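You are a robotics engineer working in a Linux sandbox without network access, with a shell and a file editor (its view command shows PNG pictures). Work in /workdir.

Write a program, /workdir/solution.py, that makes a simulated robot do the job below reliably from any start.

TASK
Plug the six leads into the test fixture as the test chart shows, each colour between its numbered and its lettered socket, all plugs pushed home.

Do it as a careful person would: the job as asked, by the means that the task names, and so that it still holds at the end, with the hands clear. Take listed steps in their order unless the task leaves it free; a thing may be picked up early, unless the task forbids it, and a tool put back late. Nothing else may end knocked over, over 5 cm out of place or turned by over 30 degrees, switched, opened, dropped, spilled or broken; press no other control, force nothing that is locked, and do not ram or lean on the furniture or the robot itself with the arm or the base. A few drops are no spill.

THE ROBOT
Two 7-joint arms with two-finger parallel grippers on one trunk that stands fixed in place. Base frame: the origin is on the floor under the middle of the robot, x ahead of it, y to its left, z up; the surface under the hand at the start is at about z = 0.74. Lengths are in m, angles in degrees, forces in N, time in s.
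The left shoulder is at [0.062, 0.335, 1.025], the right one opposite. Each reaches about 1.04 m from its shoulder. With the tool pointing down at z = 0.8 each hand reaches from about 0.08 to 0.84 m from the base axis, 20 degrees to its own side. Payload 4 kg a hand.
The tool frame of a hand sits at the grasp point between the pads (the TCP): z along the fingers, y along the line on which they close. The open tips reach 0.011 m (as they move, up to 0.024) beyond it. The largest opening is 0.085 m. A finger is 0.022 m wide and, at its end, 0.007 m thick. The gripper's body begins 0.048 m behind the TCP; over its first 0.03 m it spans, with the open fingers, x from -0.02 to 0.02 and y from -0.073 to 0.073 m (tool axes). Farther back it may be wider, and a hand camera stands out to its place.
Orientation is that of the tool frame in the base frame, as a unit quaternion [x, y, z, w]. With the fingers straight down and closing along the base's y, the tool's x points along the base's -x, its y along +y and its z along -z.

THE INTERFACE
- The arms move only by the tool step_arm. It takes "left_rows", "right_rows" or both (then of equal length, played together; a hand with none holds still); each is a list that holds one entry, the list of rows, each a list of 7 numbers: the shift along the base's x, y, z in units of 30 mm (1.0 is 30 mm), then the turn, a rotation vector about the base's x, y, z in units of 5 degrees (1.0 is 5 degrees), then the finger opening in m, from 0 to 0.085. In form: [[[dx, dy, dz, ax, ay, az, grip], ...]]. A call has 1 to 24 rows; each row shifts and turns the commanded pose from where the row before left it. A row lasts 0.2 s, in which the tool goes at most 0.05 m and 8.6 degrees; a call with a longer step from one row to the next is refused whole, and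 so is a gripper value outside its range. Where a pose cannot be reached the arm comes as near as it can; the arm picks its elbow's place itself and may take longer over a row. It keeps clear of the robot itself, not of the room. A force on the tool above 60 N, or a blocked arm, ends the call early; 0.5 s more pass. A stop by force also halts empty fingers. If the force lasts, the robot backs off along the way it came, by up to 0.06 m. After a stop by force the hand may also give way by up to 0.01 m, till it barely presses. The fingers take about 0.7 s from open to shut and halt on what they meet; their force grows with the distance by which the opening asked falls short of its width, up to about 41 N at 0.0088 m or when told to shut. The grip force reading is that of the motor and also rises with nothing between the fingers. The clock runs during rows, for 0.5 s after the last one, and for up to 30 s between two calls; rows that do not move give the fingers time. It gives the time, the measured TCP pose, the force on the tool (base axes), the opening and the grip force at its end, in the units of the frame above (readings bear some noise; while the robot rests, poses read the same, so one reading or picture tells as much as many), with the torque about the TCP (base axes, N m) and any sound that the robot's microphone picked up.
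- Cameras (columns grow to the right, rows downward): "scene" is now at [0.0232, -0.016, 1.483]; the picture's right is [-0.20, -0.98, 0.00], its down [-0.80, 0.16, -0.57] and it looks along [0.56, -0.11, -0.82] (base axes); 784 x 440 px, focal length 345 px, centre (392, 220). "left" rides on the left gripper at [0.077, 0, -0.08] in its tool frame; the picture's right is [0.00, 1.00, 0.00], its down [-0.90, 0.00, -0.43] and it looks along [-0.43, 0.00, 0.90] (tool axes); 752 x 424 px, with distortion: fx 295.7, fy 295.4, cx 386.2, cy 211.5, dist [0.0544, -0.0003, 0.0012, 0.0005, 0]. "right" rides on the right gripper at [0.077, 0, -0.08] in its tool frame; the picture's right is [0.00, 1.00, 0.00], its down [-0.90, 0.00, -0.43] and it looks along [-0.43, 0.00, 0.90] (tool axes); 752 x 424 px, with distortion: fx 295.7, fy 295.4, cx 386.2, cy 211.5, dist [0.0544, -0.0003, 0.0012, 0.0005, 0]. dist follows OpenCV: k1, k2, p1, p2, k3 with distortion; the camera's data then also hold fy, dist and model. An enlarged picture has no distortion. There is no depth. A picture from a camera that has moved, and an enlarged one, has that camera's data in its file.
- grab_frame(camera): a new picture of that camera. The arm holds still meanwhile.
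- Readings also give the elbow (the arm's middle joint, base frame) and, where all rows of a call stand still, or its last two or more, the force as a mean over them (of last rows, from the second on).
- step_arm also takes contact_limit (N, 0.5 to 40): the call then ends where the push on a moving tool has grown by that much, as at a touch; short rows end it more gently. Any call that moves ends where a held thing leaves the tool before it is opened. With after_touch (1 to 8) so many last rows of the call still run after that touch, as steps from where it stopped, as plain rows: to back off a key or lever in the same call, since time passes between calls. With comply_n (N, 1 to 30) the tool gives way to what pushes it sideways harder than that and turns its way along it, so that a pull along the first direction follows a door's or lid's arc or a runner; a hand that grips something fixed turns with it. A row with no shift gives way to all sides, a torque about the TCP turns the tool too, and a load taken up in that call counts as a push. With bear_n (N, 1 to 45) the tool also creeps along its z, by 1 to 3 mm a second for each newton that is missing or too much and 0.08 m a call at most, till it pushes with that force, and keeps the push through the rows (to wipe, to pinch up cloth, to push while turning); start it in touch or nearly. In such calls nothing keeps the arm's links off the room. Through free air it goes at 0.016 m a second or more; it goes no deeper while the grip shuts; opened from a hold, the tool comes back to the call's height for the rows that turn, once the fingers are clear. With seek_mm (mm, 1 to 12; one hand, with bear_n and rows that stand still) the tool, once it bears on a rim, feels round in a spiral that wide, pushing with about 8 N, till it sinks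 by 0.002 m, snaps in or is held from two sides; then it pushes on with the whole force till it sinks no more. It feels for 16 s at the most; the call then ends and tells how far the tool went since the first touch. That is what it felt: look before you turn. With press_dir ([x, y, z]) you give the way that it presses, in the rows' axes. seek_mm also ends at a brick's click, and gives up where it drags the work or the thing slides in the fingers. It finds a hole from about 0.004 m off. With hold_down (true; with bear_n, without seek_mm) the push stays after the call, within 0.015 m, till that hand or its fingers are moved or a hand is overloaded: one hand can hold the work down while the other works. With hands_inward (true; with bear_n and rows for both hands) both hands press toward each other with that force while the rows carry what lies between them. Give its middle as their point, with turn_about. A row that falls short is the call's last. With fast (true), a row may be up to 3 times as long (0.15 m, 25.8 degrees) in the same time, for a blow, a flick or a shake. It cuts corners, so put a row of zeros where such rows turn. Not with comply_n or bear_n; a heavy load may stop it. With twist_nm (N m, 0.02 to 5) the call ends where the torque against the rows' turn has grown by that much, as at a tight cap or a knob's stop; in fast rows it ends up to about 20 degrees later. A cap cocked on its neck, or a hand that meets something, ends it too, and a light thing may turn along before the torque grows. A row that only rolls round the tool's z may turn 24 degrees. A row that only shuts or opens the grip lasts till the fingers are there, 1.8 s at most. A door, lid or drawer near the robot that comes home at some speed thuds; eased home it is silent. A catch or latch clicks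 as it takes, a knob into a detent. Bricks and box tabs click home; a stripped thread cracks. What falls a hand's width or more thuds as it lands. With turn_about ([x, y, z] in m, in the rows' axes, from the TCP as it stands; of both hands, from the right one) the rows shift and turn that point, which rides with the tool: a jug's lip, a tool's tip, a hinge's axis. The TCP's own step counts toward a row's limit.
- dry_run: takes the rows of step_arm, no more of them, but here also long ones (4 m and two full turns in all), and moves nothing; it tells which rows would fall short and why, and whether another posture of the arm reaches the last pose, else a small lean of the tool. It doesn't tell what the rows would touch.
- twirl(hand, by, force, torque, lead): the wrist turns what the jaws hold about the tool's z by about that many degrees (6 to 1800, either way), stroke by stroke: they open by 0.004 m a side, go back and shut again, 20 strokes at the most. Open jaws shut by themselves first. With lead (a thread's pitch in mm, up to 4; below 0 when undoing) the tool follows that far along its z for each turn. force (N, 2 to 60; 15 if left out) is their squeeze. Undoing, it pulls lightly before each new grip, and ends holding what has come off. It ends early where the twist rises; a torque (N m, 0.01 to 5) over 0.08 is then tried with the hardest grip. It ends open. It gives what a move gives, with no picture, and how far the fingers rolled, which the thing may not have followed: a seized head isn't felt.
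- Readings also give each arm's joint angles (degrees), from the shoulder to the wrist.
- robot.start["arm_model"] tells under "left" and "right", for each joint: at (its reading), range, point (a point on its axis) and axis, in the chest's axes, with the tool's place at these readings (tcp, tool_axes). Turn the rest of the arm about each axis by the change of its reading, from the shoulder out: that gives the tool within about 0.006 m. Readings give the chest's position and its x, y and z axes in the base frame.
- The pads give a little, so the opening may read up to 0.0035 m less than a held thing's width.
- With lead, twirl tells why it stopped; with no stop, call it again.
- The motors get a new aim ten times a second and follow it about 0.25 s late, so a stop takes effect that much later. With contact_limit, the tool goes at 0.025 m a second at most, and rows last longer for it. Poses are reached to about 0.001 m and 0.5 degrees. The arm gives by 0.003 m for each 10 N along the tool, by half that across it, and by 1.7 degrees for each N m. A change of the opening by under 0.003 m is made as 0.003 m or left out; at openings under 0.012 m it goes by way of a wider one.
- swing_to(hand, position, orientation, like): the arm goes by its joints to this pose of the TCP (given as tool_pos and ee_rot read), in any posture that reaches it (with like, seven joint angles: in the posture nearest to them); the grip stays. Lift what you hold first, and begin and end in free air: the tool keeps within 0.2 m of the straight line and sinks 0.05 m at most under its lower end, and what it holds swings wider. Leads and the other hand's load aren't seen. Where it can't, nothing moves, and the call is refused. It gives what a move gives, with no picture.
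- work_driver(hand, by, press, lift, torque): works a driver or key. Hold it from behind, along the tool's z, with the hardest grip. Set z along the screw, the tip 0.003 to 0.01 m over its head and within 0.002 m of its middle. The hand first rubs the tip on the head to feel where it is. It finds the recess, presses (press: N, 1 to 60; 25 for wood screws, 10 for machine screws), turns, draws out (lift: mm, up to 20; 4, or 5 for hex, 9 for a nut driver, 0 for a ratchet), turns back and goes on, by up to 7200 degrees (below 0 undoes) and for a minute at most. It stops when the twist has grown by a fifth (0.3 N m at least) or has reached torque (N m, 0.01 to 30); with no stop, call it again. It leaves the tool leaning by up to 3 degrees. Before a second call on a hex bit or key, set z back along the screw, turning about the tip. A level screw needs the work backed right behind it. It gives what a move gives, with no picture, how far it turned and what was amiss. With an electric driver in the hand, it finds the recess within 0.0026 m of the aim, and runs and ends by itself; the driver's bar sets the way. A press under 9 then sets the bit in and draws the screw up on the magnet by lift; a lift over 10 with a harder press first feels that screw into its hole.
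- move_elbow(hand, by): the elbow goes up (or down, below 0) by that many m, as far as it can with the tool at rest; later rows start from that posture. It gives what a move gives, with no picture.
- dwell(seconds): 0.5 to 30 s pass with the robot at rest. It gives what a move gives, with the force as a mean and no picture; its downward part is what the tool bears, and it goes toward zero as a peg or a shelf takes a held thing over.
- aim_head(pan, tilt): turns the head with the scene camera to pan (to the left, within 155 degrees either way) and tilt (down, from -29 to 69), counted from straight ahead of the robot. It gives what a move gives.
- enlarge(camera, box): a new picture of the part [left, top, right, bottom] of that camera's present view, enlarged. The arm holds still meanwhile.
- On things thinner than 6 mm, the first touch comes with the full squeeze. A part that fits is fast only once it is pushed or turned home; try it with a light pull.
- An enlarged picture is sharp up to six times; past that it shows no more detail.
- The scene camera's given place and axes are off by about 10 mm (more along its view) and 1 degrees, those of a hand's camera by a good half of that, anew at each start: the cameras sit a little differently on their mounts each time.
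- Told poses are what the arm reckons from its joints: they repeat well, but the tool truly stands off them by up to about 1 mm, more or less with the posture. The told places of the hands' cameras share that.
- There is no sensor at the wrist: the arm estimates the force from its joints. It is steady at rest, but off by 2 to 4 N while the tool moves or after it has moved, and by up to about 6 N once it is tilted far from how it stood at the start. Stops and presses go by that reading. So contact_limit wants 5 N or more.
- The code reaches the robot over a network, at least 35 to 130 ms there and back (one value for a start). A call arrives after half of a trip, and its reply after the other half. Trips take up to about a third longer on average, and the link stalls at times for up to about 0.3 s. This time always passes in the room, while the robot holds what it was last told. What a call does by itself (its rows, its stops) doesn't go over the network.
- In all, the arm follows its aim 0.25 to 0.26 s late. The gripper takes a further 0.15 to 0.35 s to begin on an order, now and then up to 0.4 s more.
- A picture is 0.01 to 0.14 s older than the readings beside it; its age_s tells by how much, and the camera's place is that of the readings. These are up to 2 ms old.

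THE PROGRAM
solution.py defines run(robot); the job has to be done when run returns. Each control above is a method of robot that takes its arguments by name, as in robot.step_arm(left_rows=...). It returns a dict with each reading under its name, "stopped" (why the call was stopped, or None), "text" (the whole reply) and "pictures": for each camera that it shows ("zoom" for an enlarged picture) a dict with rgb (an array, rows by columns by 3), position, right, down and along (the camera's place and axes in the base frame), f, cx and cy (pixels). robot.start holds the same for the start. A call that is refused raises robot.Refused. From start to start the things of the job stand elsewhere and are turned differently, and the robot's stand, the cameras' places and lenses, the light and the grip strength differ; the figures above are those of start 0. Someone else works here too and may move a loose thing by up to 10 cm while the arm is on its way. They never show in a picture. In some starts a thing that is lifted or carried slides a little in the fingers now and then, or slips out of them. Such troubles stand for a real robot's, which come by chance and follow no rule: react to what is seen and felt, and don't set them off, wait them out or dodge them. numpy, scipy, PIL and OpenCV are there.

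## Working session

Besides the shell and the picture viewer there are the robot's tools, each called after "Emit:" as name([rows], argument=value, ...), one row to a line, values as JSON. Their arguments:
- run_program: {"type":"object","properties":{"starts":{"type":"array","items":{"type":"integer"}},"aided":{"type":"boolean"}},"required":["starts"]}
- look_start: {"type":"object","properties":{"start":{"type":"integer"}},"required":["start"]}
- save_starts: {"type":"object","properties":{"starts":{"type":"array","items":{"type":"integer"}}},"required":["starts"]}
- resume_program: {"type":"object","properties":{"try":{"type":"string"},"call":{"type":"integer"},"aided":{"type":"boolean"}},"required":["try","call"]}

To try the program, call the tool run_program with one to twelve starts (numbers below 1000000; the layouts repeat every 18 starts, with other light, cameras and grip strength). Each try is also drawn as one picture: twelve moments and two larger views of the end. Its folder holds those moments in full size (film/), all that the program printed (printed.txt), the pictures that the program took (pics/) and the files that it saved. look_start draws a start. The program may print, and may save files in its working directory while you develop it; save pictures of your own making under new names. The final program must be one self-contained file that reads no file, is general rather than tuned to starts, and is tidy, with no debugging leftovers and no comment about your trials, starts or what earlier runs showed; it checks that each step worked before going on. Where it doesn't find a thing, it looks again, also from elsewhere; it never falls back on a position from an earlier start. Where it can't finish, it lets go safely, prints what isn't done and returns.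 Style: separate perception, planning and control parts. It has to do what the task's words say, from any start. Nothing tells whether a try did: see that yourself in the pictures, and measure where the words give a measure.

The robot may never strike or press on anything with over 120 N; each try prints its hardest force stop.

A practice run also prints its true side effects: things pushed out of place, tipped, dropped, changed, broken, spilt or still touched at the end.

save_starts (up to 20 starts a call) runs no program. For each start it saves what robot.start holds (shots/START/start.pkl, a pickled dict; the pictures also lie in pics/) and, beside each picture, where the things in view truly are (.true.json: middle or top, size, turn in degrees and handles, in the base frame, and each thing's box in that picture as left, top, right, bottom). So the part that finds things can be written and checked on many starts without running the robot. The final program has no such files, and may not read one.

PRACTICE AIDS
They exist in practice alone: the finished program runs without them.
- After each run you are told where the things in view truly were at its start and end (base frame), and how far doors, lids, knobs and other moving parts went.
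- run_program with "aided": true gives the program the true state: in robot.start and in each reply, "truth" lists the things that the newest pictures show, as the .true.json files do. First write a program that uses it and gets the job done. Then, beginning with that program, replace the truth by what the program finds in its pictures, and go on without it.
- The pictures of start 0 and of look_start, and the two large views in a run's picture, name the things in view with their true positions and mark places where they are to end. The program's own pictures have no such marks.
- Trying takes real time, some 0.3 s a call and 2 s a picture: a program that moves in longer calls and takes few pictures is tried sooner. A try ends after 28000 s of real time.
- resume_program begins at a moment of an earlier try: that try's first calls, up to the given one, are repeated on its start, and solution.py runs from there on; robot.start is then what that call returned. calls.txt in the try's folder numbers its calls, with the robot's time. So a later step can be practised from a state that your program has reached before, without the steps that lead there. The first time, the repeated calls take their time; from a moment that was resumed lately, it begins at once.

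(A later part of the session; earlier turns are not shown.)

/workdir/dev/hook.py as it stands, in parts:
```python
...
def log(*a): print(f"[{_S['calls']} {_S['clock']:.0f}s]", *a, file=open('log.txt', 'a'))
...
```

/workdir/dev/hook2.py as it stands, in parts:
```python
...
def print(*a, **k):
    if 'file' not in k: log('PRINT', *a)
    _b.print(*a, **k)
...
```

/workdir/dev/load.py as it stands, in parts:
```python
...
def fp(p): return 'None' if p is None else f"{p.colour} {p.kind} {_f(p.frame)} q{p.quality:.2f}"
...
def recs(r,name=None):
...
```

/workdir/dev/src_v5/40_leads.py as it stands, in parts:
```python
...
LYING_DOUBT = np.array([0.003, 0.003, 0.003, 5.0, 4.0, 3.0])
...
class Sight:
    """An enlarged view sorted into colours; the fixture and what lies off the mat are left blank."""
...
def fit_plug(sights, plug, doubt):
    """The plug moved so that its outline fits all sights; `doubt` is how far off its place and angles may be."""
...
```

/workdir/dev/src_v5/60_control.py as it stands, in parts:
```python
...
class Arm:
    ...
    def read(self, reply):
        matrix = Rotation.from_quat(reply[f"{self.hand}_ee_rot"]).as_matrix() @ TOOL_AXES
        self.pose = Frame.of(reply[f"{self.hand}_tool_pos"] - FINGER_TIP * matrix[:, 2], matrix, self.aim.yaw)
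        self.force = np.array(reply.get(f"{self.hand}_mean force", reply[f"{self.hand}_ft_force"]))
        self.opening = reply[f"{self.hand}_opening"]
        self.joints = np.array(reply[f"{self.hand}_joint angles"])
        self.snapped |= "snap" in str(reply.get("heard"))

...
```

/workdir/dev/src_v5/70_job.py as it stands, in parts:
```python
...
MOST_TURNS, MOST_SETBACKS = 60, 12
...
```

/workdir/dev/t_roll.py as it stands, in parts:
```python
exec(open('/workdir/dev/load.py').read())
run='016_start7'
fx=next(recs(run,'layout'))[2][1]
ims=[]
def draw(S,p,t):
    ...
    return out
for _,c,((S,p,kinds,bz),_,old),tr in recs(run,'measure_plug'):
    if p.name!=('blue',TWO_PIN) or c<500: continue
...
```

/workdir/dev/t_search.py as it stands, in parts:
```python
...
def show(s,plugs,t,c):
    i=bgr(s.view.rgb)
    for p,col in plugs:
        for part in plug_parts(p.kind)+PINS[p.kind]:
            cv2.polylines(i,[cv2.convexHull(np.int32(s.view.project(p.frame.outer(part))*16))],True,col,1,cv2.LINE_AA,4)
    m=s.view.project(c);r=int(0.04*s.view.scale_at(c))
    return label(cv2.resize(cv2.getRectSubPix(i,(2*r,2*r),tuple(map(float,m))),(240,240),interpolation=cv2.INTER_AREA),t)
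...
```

View /workdir/dev/a.png

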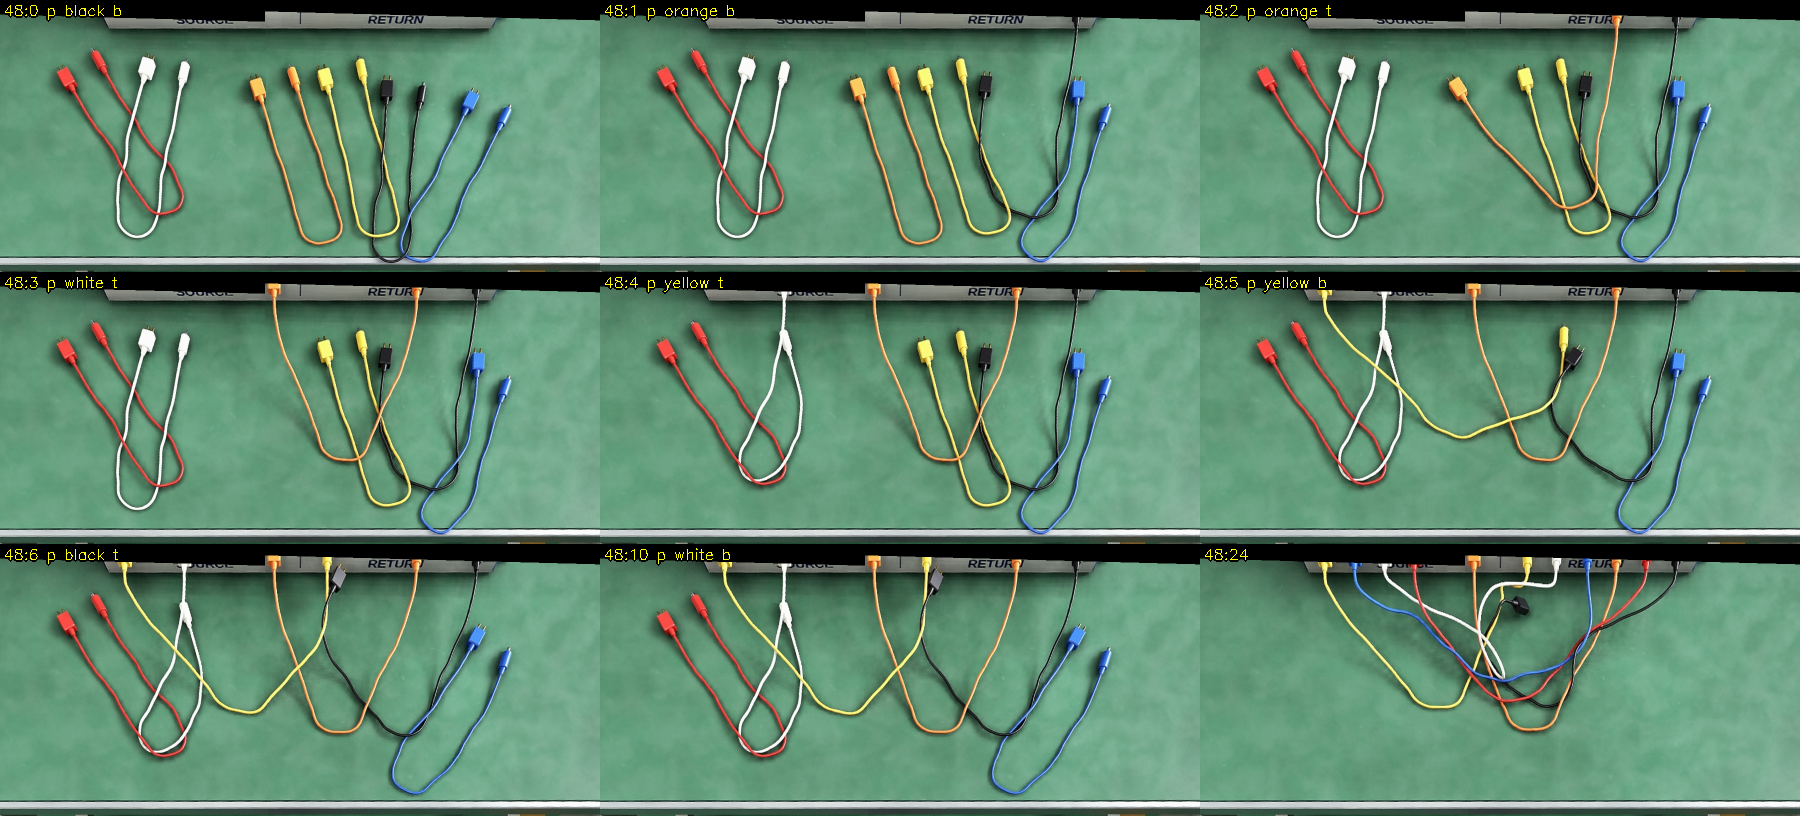

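View /workdir/dev/b.png

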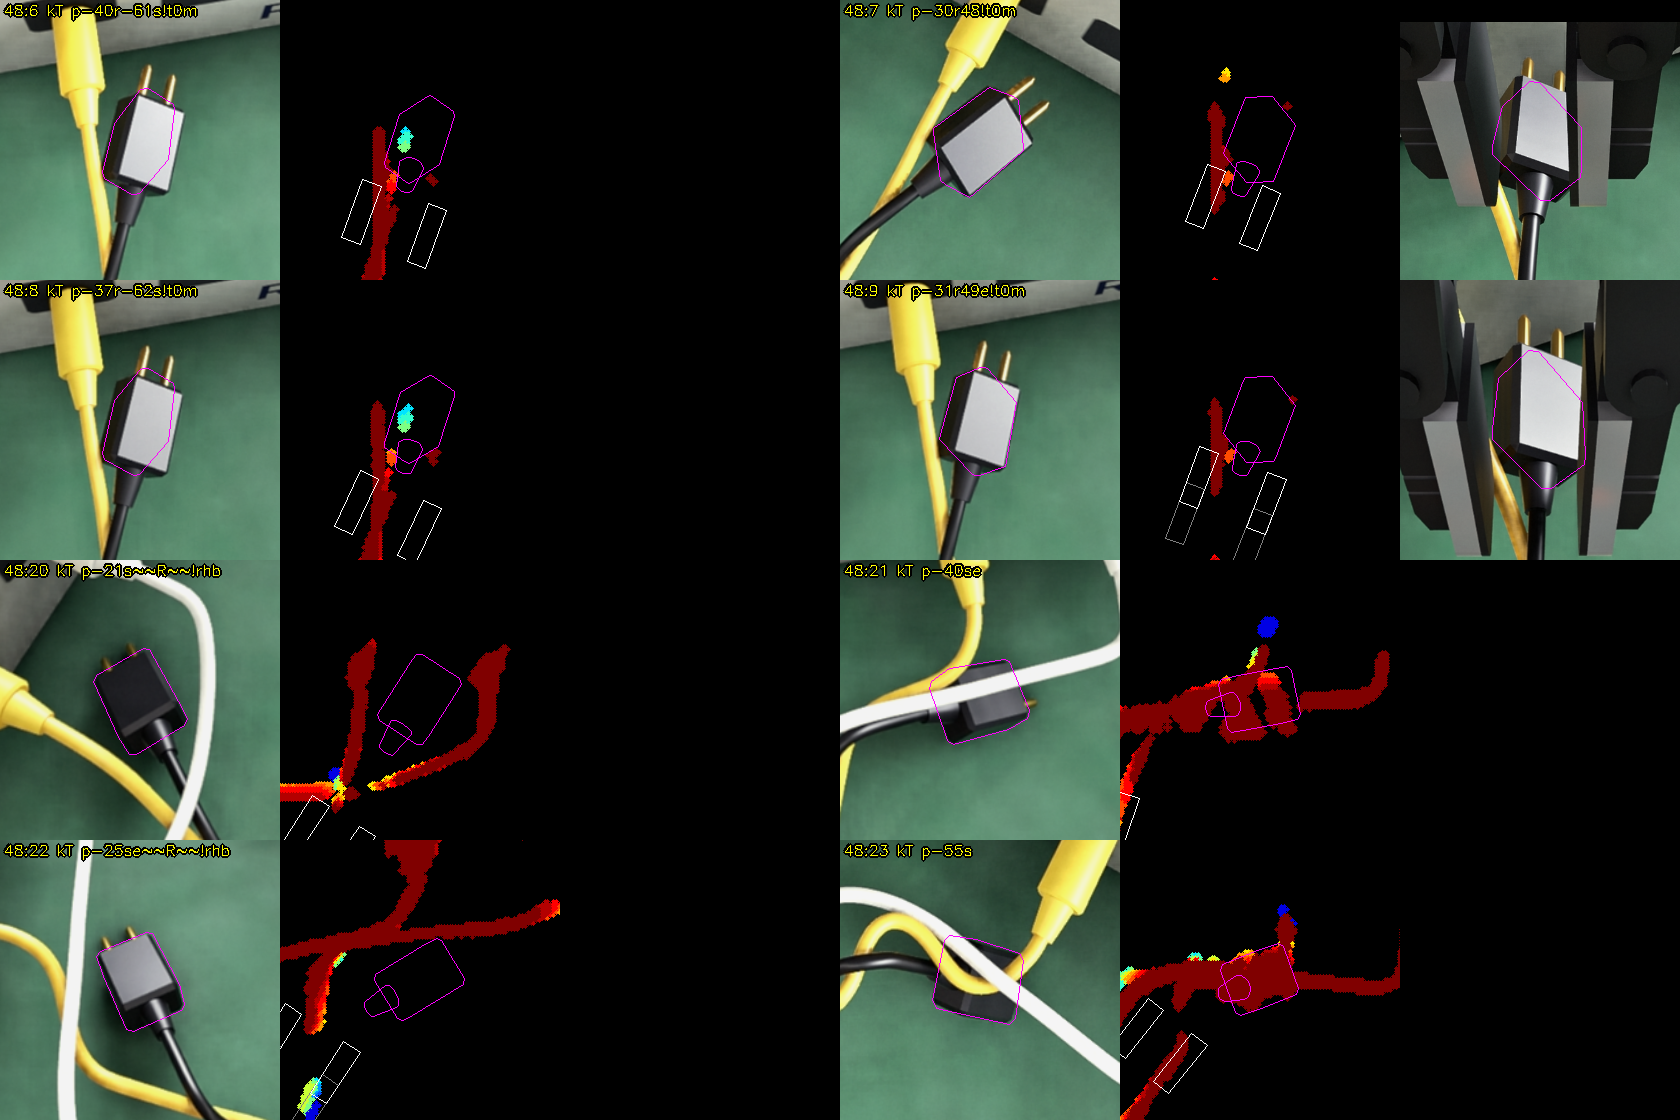

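```bash
cd /workdir; for a in "38 [7,10]" "46 [4]" "48 [11,13,14,15,16]" "41 [6]" "44 [0]"; do set -- $a; python3 dev/turns.py 020_start$1 "$2" 420 | grep -E "=====|grasp|took|plug_in|press_home|seek|bore|sank|felt|fit_plug 1" | cut -c1-400; done
```

```text
[344 590s] ===== plain black barrel (491.7 -173.0 746.8 | -15.0 0.0 0.0) q0.58
[357 611s] grasp (-9.5 0.0 -1.4 | 0.0 3.0 -0.0) open 23 yaw -10 snag 0 entry [0. 0. 0.]
[358 611s] fit_plug 1 black barrel (491.8 -171.3 746.6 | -9.8 -0.0 0.0) q0.69 moved (0.4 0.2 -0.3 | 0.7 -0.0 0.0) (0.1s)
[360 614s] took (9.2 -0.0 0.3 | 0.0 -2.8 0.0) 12.2
[365 622s] fit_plug 1 black barrel (491.7 -224.4 826.8 | -0.6 -6.4 -0.3) q0.29 moved (2.5 0.7 1.3 | -0.1 -3.5 0.0) (0.2s)
[380 645s] plug_in -15.4,0.1,-0.0/1N -8.2,0.4,-0.1/13N -7.9,0.5,0.1/16N -7.8,0.5,-0.0/18N -7.7,0.3,-0.6/-1N -7.7,0.2,-0.5/-1N -1.9,-0.8,6.6/7N -1.9,0.1,4.1/3N 3.0,0.7,4.7/7N 6.6,0.7,5.0/9N 6.7,0.7,4.8/5N 6.7,0.7,4.8/5N 6.7,0.7,4.8/5N 6.7,0.7,4.8/5N 6.4,0.6,5.1/2N
[384 649s] press grasp (-46.5 -265.0 -5.9 | 0.0 5.0 0.0)
[403 669s] press_home -5.6,0.0,-0.4/0N -5.6,0.0,-0.3/0N -5.6,0.1,-0.7/10N -5.6,0.3,-1.9/16N -5.5,0.1,-2.8/23N -5.4,0.2,-3.1/24N -5.7,-0.2,2.1/2N -5.8,0.2,1.1/12N -5.6,0.4,0.6/17N -5.4,0.5,0.1/24N -5.2,0.7,-0.7/29N -5.1,0.8,-1.0/31N -4.8,0.9,-1.5/32N -4.8,-0.4,2.6/1N -4.9,-1.0,1.8/10N -4.6,-1.3,0.8/16N -1.6,-0.9,0.8/19N*snap -1.7,-1.1,2.3/-1N -1.7,-1.1,2.4/-2N
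[482 812s] ===== plain blue two-pin (369.5 58.5 746.8 | 105.0 0.0 0.0) q0.92
[495 833s] grasp (-5.0 -0.0 -3.2 | 0.0 12.0 -0.0) open 29 yaw 103 snag 0 entry [0. 0. 0.]
[496 833s] fit_plug 1 blue two-pin (369.8 57.9 745.9 | 102.4 -7.5 -0.0) q0.97 moved (1.9 0.2 -2.0 | -0.2 -0.0 0.0) (0.1s)
[498 836s] took (5.1 0.0 2.2 | 0.0 -12.1 0.0) 19.1
[503 852s] fit_plug 1 blue two-pin (488.0 258.5 826.6 | -0.1 -16.0 0.0) q0.80 moved (1.4 -1.6 -0.9 | -0.1 -3.8 0.0) (0.1s)
[509 870s]    step_arm the left tool went since the first touch: [0.0012, 0.0008, 0.0012] | stopped in row 6 (left hand): it sank and bears again, or is held from two sides
[509 870s] plug_in -17.3,0.0,-0.4/-0N -9.1,0.6,0.5/13N -8.6,0.7,0.4/14N -8.5,0.6,0.1/1N -8.5,0.6,0.1/0N -8.5,1.1,1.3/6N
[201 355s] ===== plain orange two-pin (546.0 43.5 746.4 | 0.0 0.0 0.0) q0.95
[214 388s] grasp (-5.0 -0.0 -3.2 | 0.0 12.0 0.0) open 29 yaw 1 snag 0 entry [0. 0. 0.]
[215 388s] fit_plug 1 orange two-pin (546.1 44.5 744.8 | 0.8 -0.0 -0.0) q1.00 moved (1.1 -0.3 -1.9 | -0.0 -0.0 -0.0) (0.1s)
[217 392s] took (4.9 0.0 2.0 | 0.0 -12.1 0.0) 18.9
[222 401s] fit_plug 1 orange two-pin (483.2 -20.3 827.5 | 0.5 -2.6 0.4) q0.88 moved (-1.8 0.4 0.0 | 0.2 9.3 -0.0) (0.1s)
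[229 430s] plug_in -16.8,-0.6,0.1/-0N -10.2,-0.7,-0.2/13N -10.3,-0.9,-0.3/14N -10.3,-0.9,-0.3/17N -10.2,-0.3,-0.4/2N -10.2,-0.4,-0.3/2N -8.8,1.9,-6.2/8N
[395 681s] ===== plain white barrel (612.8 170.5 746.1 | 30.0 0.0 0.0) q0.78
[409 710s] grasp (-5.0 0.0 -3.2 | 0.0 12.0 -0.0) open 23 yaw 30 snag 0 entry [-17.  17.  14.]
[410 710s] fit_plug 1 white barrel (612.5 169.3 747.4 | 30.2 -0.0 0.0) q0.97 moved (-1.6 -0.8 1.7 | 0.3 -0.0 0.0) (0.2s)
[412 713s] took (5.5 0.0 1.6 | 0.0 -12.2 0.0) 12.7
[417 731s] fit_plug 1 white barrel (535.1 -95.0 827.2 | 0.5 -11.8 -0.0) q0.64 moved (-0.3 0.7 0.8 | 0.0 0.0 -0.0) (0.1s)
[435 770s] plug_in -15.7,-0.3,0.4/0N -6.6,0.2,-0.1/11N -6.2,0.3,-0.1/15N -6.1,0.3,0.2/17N -6.0,0.3,-0.2/-3N -6.0,0.3,-0.2/-2N -4.9,0.2,-0.3/8N -4.9,0.2,-0.3/9N -4.9,0.3,-0.2/19N -4.6,0.4,-0.6/22N -4.4,0.6,-0.7/9N -4.4,0.5,-0.5/22N -0.7,0.1,-0.8/18N*snap -0.5,0.2,-0.9/10N -0.5,0.2,-0.9/10N -0.5,0.2,-0.9/10N -0.5,0.2,-0.9/10N -0.5,0.2,-0.9/2N
[472 843s] ===== plain red two-pin (590.7 360.5 746.1 | 22.5 0.0 0.0) q0.93
[485 864s] grasp (-5.0 0.0 -3.2 | 0.0 12.0 0.0) open 29 yaw 25 snag 0 entry [0. 0. 0.]
[486 864s] fit_plug 1 red two-pin (590.3 360.5 746.1 | 25.3 0.0 -0.0) q0.97 moved (-0.7 -0.2 -0.3 | 0.1 0.0 -0.0) (0.1s)
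[488 868s] took (6.3 -0.0 2.5 | 0.0 -12.0 0.0) 18.9
[493 883s] fit_plug 1 red two-pin (533.8 118.1 824.8 | 0.2 -6.0 0.4) q0.83 moved (-1.8 -1.2 -2.3 | 0.3 5.7 -0.1) (0.1s)
[561 971s] plug_in -18.0,0.2,-0.7/-0N -8.5,-0.2,-0.1/9N -8.4,-0.2,0.0/15N -8.4,-0.1,-0.3/-3N -8.4,-0.1,-0.3/-3N -6.8,-0.5,1.7/6N -6.7,-0.5,1.7/7N -6.4,-0.5,1.9/18N -6.4,-0.5,2.1/25N -6.0,-0.8,0.9/6N -5.9,-0.7,1.1/19N -6.0,-0.9,1.2/27N -5.7,-0.7,1.6/30N -6.1,-0.7,0.9/8N -6.1,-0.7,1.2/20N -6.1,-0.7,1.3/27N -5.7,-0.6,1.2/30N -5.7,-0.6,0.5/8N -5.6,-0.4,0.8/19N -5.7,-0.5,0.9/27N -5.5,-0.8,1.0/30N -5.9,
[566 976s] press grasp (-46.5 130.0 -5.9 | 0.0 5.0 0.0)
[593 1004s] press_home -5.5,0.8,0.2/-2N -5.5,0.8,0.3/-2N -5.4,0.7,-0.3/10N -5.5,0.3,-0.9/15N -5.4,-0.0,-2.1/22N -5.3,-0.1,-2.6/27N -5.3,-0.3,-3.0/29N -5.5,0.4,2.6/-1N -5.4,-0.0,2.1/10N -4.9,-0.1,2.0/15N -4.5,-0.7,-0.0/23N -4.5,-0.7,-0.0/28N -4.1,-1.2,-0.5/34N -4.1,-1.3,-0.5/34N -4.2,0.7,3.5/1N -4.2,1.0,2.9/14N -3.9,0.4,1.1/18N -4.0,0.4,-0.1/24N -4.0,0.3,-0.4/29N -4.0,-0.0,-0.4/34N -4.0,0.0,-0.4/34
[600 1018s] ===== plain red barrel (401.9 43.4 746.1 | -75.0 0.0 0.0) q0.95
[613 1040s] grasp (-5.0 -0.0 -3.2 | 0.0 12.0 -0.0) open 23 yaw -75 snag 0 entry [0. 0. 0.]
[614 1040s] fit_plug 1 red barrel (402.9 46.2 747.4 | -74.8 -0.0 0.0) q0.82 moved (-2.2 -0.1 1.7 | 0.0 -0.0 0.0) (0.1s)
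[616 1044s] took (5.7 -0.0 2.2 | 0.0 -11.9 0.0) 12.7
[621 1063s] fit_plug 1 red barrel (536.1 -229.2 828.3 | -0.5 -12.0 0.4) q0.79 moved (-0.3 0.4 1.1 | -0.1 -0.1 0.0) (0.1s)
[626 1090s] plug_in -15.3,1.1,-0.0/-0N -7.5,0.2,0.2/16N -7.4,0.2,-0.1/1N -7.4,0.2,-0.1/1N -6.6,0.1,0.6/9N
[639 1127s] ===== plain red barrel (358.9 27.3 746.1 | -82.5 0.0 0.0) q0.93
[652 1150s] grasp (-5.0 -0.0 -3.2 | 0.0 12.0 0.0) open 23 yaw -80 snag 0 entry [0. 0. 0.]
[653 1150s] fit_plug 1 red barrel (360.3 31.6 747.6 | -79.4 -0.0 0.0) q0.81 moved (-2.4 -0.0 1.9 | 0.1 -0.0 0.0) (0.1s)
[655 1153s] took (5.1 0.0 2.3 | 0.0 -12.1 0.0) 13.3
[660 1172s] fit_plug 1 red barrel (534.4 -230.2 828.6 | 0.1 -11.7 0.4) q0.78 moved (0.1 0.4 1.6 | -0.0 0.3 0.0) (0.1s)
[665 1199s] plug_in -16.9,0.7,-0.0/0N -7.8,0.2,-0.2/16N -7.7,0.2,-0.5/-2N -7.8,0.2,-0.5/-2N -6.9,-0.1,-0.8/9N
[678 1237s] ===== plain red barrel (379.9 47.3 746.1 | -82.5 0.0 0.0) q0.91
[691 1259s] grasp (-5.0 -0.0 -3.2 | 0.0 12.0 0.0) open 23 yaw -79 snag 0 entry [0. 0. 0.]
[692 1259s] fit_plug 1 red barrel (381.3 50.8 747.4 | -79.4 -0.0 0.0) q0.82 moved (-2.4 -0.0 1.7 | -0.0 -0.0 0.0) (0.1s)
[694 1262s] took (5.6 0.0 2.4 | 0.0 -11.8 0.0) 13.3
[699 1281s] fit_plug 1 red barrel (534.8 -230.2 828.6 | 0.1 -11.6 0.1) q0.79 moved (-0.2 0.3 1.2 | 0.0 0.2 -0.0) (0.1s)
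[715 1318s] plug_in -15.8,0.2,-0.5/1N -7.5,-0.2,0.6/14N -7.0,-0.1,0.6/16N -7.0,-0.1,0.2/2N -7.0,-0.1,0.2/1N -5.9,-0.4,1.3/9N -5.9,-0.3,1.2/10N -5.8,-0.2,1.3/21N -5.7,0.2,0.7/10N -5.5,0.2,0.1/21N -1.3,0.0,-0.3/18N*snap -1.2,-0.1,-0.4/9N -1.2,-0.1,-0.5/9N -1.1,-0.1,-0.5/9N -1.1,-0.1,-0.5/9N -1.2,-0.1,-0.4/0N
[281 492s] ===== plain black two-pin (505.9 -4.6 746.2 | 90.0 0.0 0.0) q0.85
[294 514s] grasp (-5.0 0.0 0.3 | 0.0 12.0 -0.0) open 29 yaw 91 snag 5 entry [0. 0. 0.]
[295 514s] fit_plug 1 black two-pin (504.7 -2.0 747.2 | 91.5 -5.6 0.0) q0.95 moved (1.7 -0.0 -0.3 | 0.3 0.0 -0.0) (0.1s)
[297 517s] took (4.9 0.0 -1.9 | 0.0 -11.9 0.0) 19.3
[302 527s] fit_plug 1 black two-pin (536.9 74.8 823.3 | 0.1 -11.1 0.4) q0.58 moved (1.5 -0.1 0.2 | 0.1 1.0 -0.0) (0.1s)
[320 566s] plug_in -17.5,0.8,-0.2/1N -10.8,-0.3,0.1/15N -10.9,-0.4,0.1/16N -10.9,-0.5,0.2/1N -10.9,-0.5,0.2/1N -5.4,-0.4,-1.2/8N -5.5,-0.4,-1.2/8N -4.9,-0.4,-0.8/18N -4.3,-0.4,-0.8/24N -3.9,-0.2,-1.4/5N -3.8,-0.3,-1.2/18N -3.9,-0.5,-1.1/25N 0.4,-0.3,-0.8/25N*snap 0.5,-0.4,-1.1/5N 0.5,-0.4,-1.1/5N 0.5,-0.4,-1.1/5N 0.5,-0.4,-1.1/5N 0.5,-0.5,-1.1/-0N
[61 68s] ===== plain black barrel (585.2 -288.2 746.9 | 7.5 0.0 0.0) q0.90
[74 104s] grasp (-5.0 -0.0 -3.2 | 0.0 12.0 0.0) open 23 yaw 8 snag 0 entry [0. 0. 0.]
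[75 104s] fit_plug 1 black barrel (584.3 -289.8 747.3 | 8.0 0.0 -0.0) q0.96 moved (-0.9 -0.2 0.5 | -0.1 0.0 -0.0) (0.1s)
[77 107s] took (5.8 0.0 3.3 | 0.0 -11.7 0.0) 12.7
[82 118s] fit_plug 1 black barrel (485.1 -376.8 828.2 | 0.5 -13.5 0.0) q0.52 moved (-1.3 -1.1 -0.5 | 0.6 -1.8 -0.1) (0.1s)
[87 132s]    step_arm the right tool went since the first touch: [0.0096, 0.0006, 0.0017] | heard: snap | stopped in row 6 (right hand): it sank and bears again, or is held from two sides
[90 135s] plug_in -15.3,-0.6,-0.4/-1N -9.3,-0.8,-0.3/15N -9.1,-0.7,-0.5/-0N -9.2,-0.8,-0.6/-0N -0.6,-0.1,1.3/8N*snap -0.6,-0.1,1.3/0N -0.6,-0.2,1.3/0N -0.6,-0.2,1.3/0N
```

```bash
cd /workdir
cat > dev/held.py <<'E'
import re,sys,glob,numpy as np
rows=[]
for f in sorted(sum((glob.glob(f'/workdir/runs/{r}_start*/log.txt') for r in sys.argv[1:]),[])):
    last=None
    for l in open(f):
        m=re.search(r'fit_plug 1 (\w+) (\S+) \(\S+ \S+ (\S+) .*? q(\S+) moved \((\S+) (\S+) (\S+) \| (\S+) (\S+)',l)
        if m: last=m
        if '] plug_in ' in l and 'raised' not in l:
            n=len(l.split('*snap')[0].split())-3
            rows.append((f.split('/')[3],last[1],last[2],*map(float,last.groups()[3:]),n,'*snap' in l))
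A=np.array([r[3:9] for r in rows]);N=np.array([r[9] if r[10] else 99 for r in rows])
print(len(rows),'q x y z yaw pitch')
for k in ('two-pin','barrel'):
  for c in ('black','white',None):
    s=np.array([r[2]==k and (r[1]==c if c else r[1] not in('black','white')) for r in rows])&(N<=7)
    print(k,c,s.sum(),np.round(A[s].mean(0),1),np.round(A[s].std(0),1))
for r,n in zip(rows,N):
    if abs(r[8])>2.8 or n>14: print(*r)
E
python3 dev/held.py 016 020
cat > dev/t_hang.py <<'E'
exec(open('/workdir/dev/t_roll.py').read().split("for _,c,")[0].replace('016_start7','020_start48'))
for _,c,((S,p,kinds,bz),_,old),tr in recs(run,'measure_plug'):
    if c not in (292,314): continue
    S=[Sight(x.view,fx) for x in S]
    print(c,'old',fp(old));res=[]
    for pitch,roll in product((-20,0),(-20,0,20)):
        f=fit_plug(S,replace(old,frame=replace(old.frame,roll=roll,pitch=pitch)),LYING_DOUBT*[1,1,1,1,3,3])
        print('   ',pitch,roll,fp(f));res.append(f)
    b=max(res,key=lambda f:f.quality)
    ims+=draw(S,old,c)+draw(S,b,c)
    import v3
    for s in S: s.view.picture=dict(s.view.picture,rgb=v3.show(s.shares)[...,::-1])
    ims+=draw(S,old,c)+draw(S,b,c)
cv2.imwrite('/workdir/dev/a.png',np.vstack([np.hstack(ims[i:i+6]) for i in range(0,len(ims),6)]))
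E
python3 dev/t_hang.py
```

```text
293 q x y z yaw pitch
two-pin black 15 [ 0.5  0.5 -0.  -0.9 -0.  -1.6] [0.1 0.7 0.8 0.6 0.2 1. ]
two-pin white 21 [ 0.8 -0.1 -0.2 -1.   0.1 -0.6] [0.1 0.6 0.9 0.5 0.1 0.7]
two-pin None 64 [ 0.8  0.  -0.2 -0.7  0.1 -0.3] [0.  0.6 0.9 0.6 0.1 1. ]
barrel black 17 [ 0.3 -0.5 -0.1 -0.4  0.   0.3] [0.1 0.6 0.7 0.7 0.4 0.9]
barrel white 19 [ 0.6 -0.8 -0.1  0.1  0.1  0.5] [0.1 0.6 1.  0.6 0.2 0.8]
barrel None 67 [ 0.8 -1.1 -0.1  0.3 -0.   1. ] [0.1 0.5 0.8 0.4 0.2 1. ]
016_start11 orange barrel 0.77 -1.3 0.9 0.4 0.1 0.8 15 True
016_start11 red barrel 0.89 -0.5 1.2 1.4 -0.4 0.7 30 False
016_start14 white two-pin 0.57 -1.5 -0.5 -1.2 -0.4 -3.0 11 True
016_start14 black two-pin 0.46 0.0 -0.5 -1.3 0.1 1.4 36 True
016_start16 black two-pin 0.44 -0.8 -0.5 0.6 0.6 -4.2 5 True
016_start16 blue two-pin 0.84 -0.5 -1.3 1.4 0.1 -4.5 6 True
016_start17 black two-pin 0.6 1.3 -1.4 -0.8 0.1 -0.8 15 True
016_start4 blue two-pin 0.87 1.3 -1.9 1.4 0.5 -2.8 15 True
016_start5 red barrel 0.76 -0.5 -0.6 0.9 -0.3 -0.1 29 False
016_start5 blue barrel 0.62 1.8 -0.8 2.3 0.2 -0.5 5 False
016_start9 red barrel 0.88 0.2 0.8 0.6 -0.5 2.9 9 True
020_start36 black barrel 0.48 0.2 -0.9 1.0 -0.7 3.1 12 True
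020_start36 yellow barrel 0.77 -1.0 -0.8 0.2 0.2 0.1 15 True
020_start36 black two-pin 0.5 -0.1 -0.7 0.1 0.4 -3.2 10 True
020_start36 blue barrel 0.85 -1.6 -1.0 -0.1 0.0 -0.7 19 True
020_start38 orange barrel 0.65 -1.1 0.8 1.4 0.1 4.9 5 True
020_start38 yellow two-pin 0.76 -0.4 -1.5 -1.4 -0.2 2.8 25 True
020_start38 black barrel 0.29 2.5 0.7 1.3 -0.1 -3.5 15 False
020_start38 blue two-pin 0.8 1.4 -1.6 -0.9 -0.1 -3.8 6 False
020_start41 blue two-pin 0.88 1.1 -0.3 -0.4 -0.0 -5.3 12 True
020_start43 blue two-pin 0.9 -0.2 -0.3 0.8 -0.0 -3.1 9 True
020_start44 white two-pin 0.79 -1.9 0.4 -0.2 0.4 -2.9 5 True
020_start45 black two-pin 0.57 -0.3 -0.5 -0.9 -0.3 -3.1 5 True
020_start46 orange barrel 0.82 -2.2 -0.9 -0.1 0.1 3.2 3 True
020_start46 orange two-pin 0.88 -1.8 0.4 0.0 0.2 9.3 7 False
020_start46 red barrel 0.83 -1.5 -1.0 0.6 -0.1 3.2 6 True
020_start48 red two-pin 0.83 -1.8 -1.2 -2.3 0.3 5.7 68 False
020_start48 red barrel 0.79 -0.3 0.4 1.1 -0.1 -0.1 5 False
020_start48 red barrel 0.78 0.1 0.4 1.6 -0.0 0.3 5 False
020_start49 blue barrel 0.88 -1.4 0.0 0.3 -0.2 3.9 11 True
292 old black two-pin (633.8 -64.8 778.6 | -17.0 -39.8 -61.3) q0.59
    -20 -20 black two-pin (631.3 -65.7 782.3 | -23.1 -1.4 -26.2) q0.70
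    -20 0 black two-pin (631.3 -65.7 782.4 | -23.2 -1.1 -24.2) q0.71
    -20 20 black two-pin (631.5 -65.8 781.4 | -23.4 -3.1 25.4) q0.71
    0 -20 black two-pin (631.3 -65.7 782.3 | -23.2 -1.2 -26.3) q0.70
    0 0 black two-pin (631.2 -65.9 784.4 | -23.7 4.1 -7.5) q0.67
    0 20 black two-pin (631.5 -65.8 781.5 | -23.4 -2.7 26.0) q0.71
314 old black two-pin (630.2 -66.3 781.7 | -21.5 -29.5 48.1) q0.57
    -20 -20 black two-pin (630.2 -66.2 782.5 | -23.1 -1.2 -26.2) q0.72
    -20 0 black two-pin (630.3 -66.2 782.6 | -23.2 -1.3 -24.1) q0.72
    -20 20 black two-pin (630.3 -66.2 781.8 | -23.4 -2.3 26.4) q0.72
    0 -20 black two-pin (630.2 -66.2 782.6 | -23.2 -0.8 -26.3) q0.72
    0 0 black two-pin (630.2 -66.2 782.6 | -23.3 -0.8 -24.4) q0.72
    0 20 black two-pin (630.3 -66.2 781.9 | -23.4 -1.8 27.1) q0.72
```

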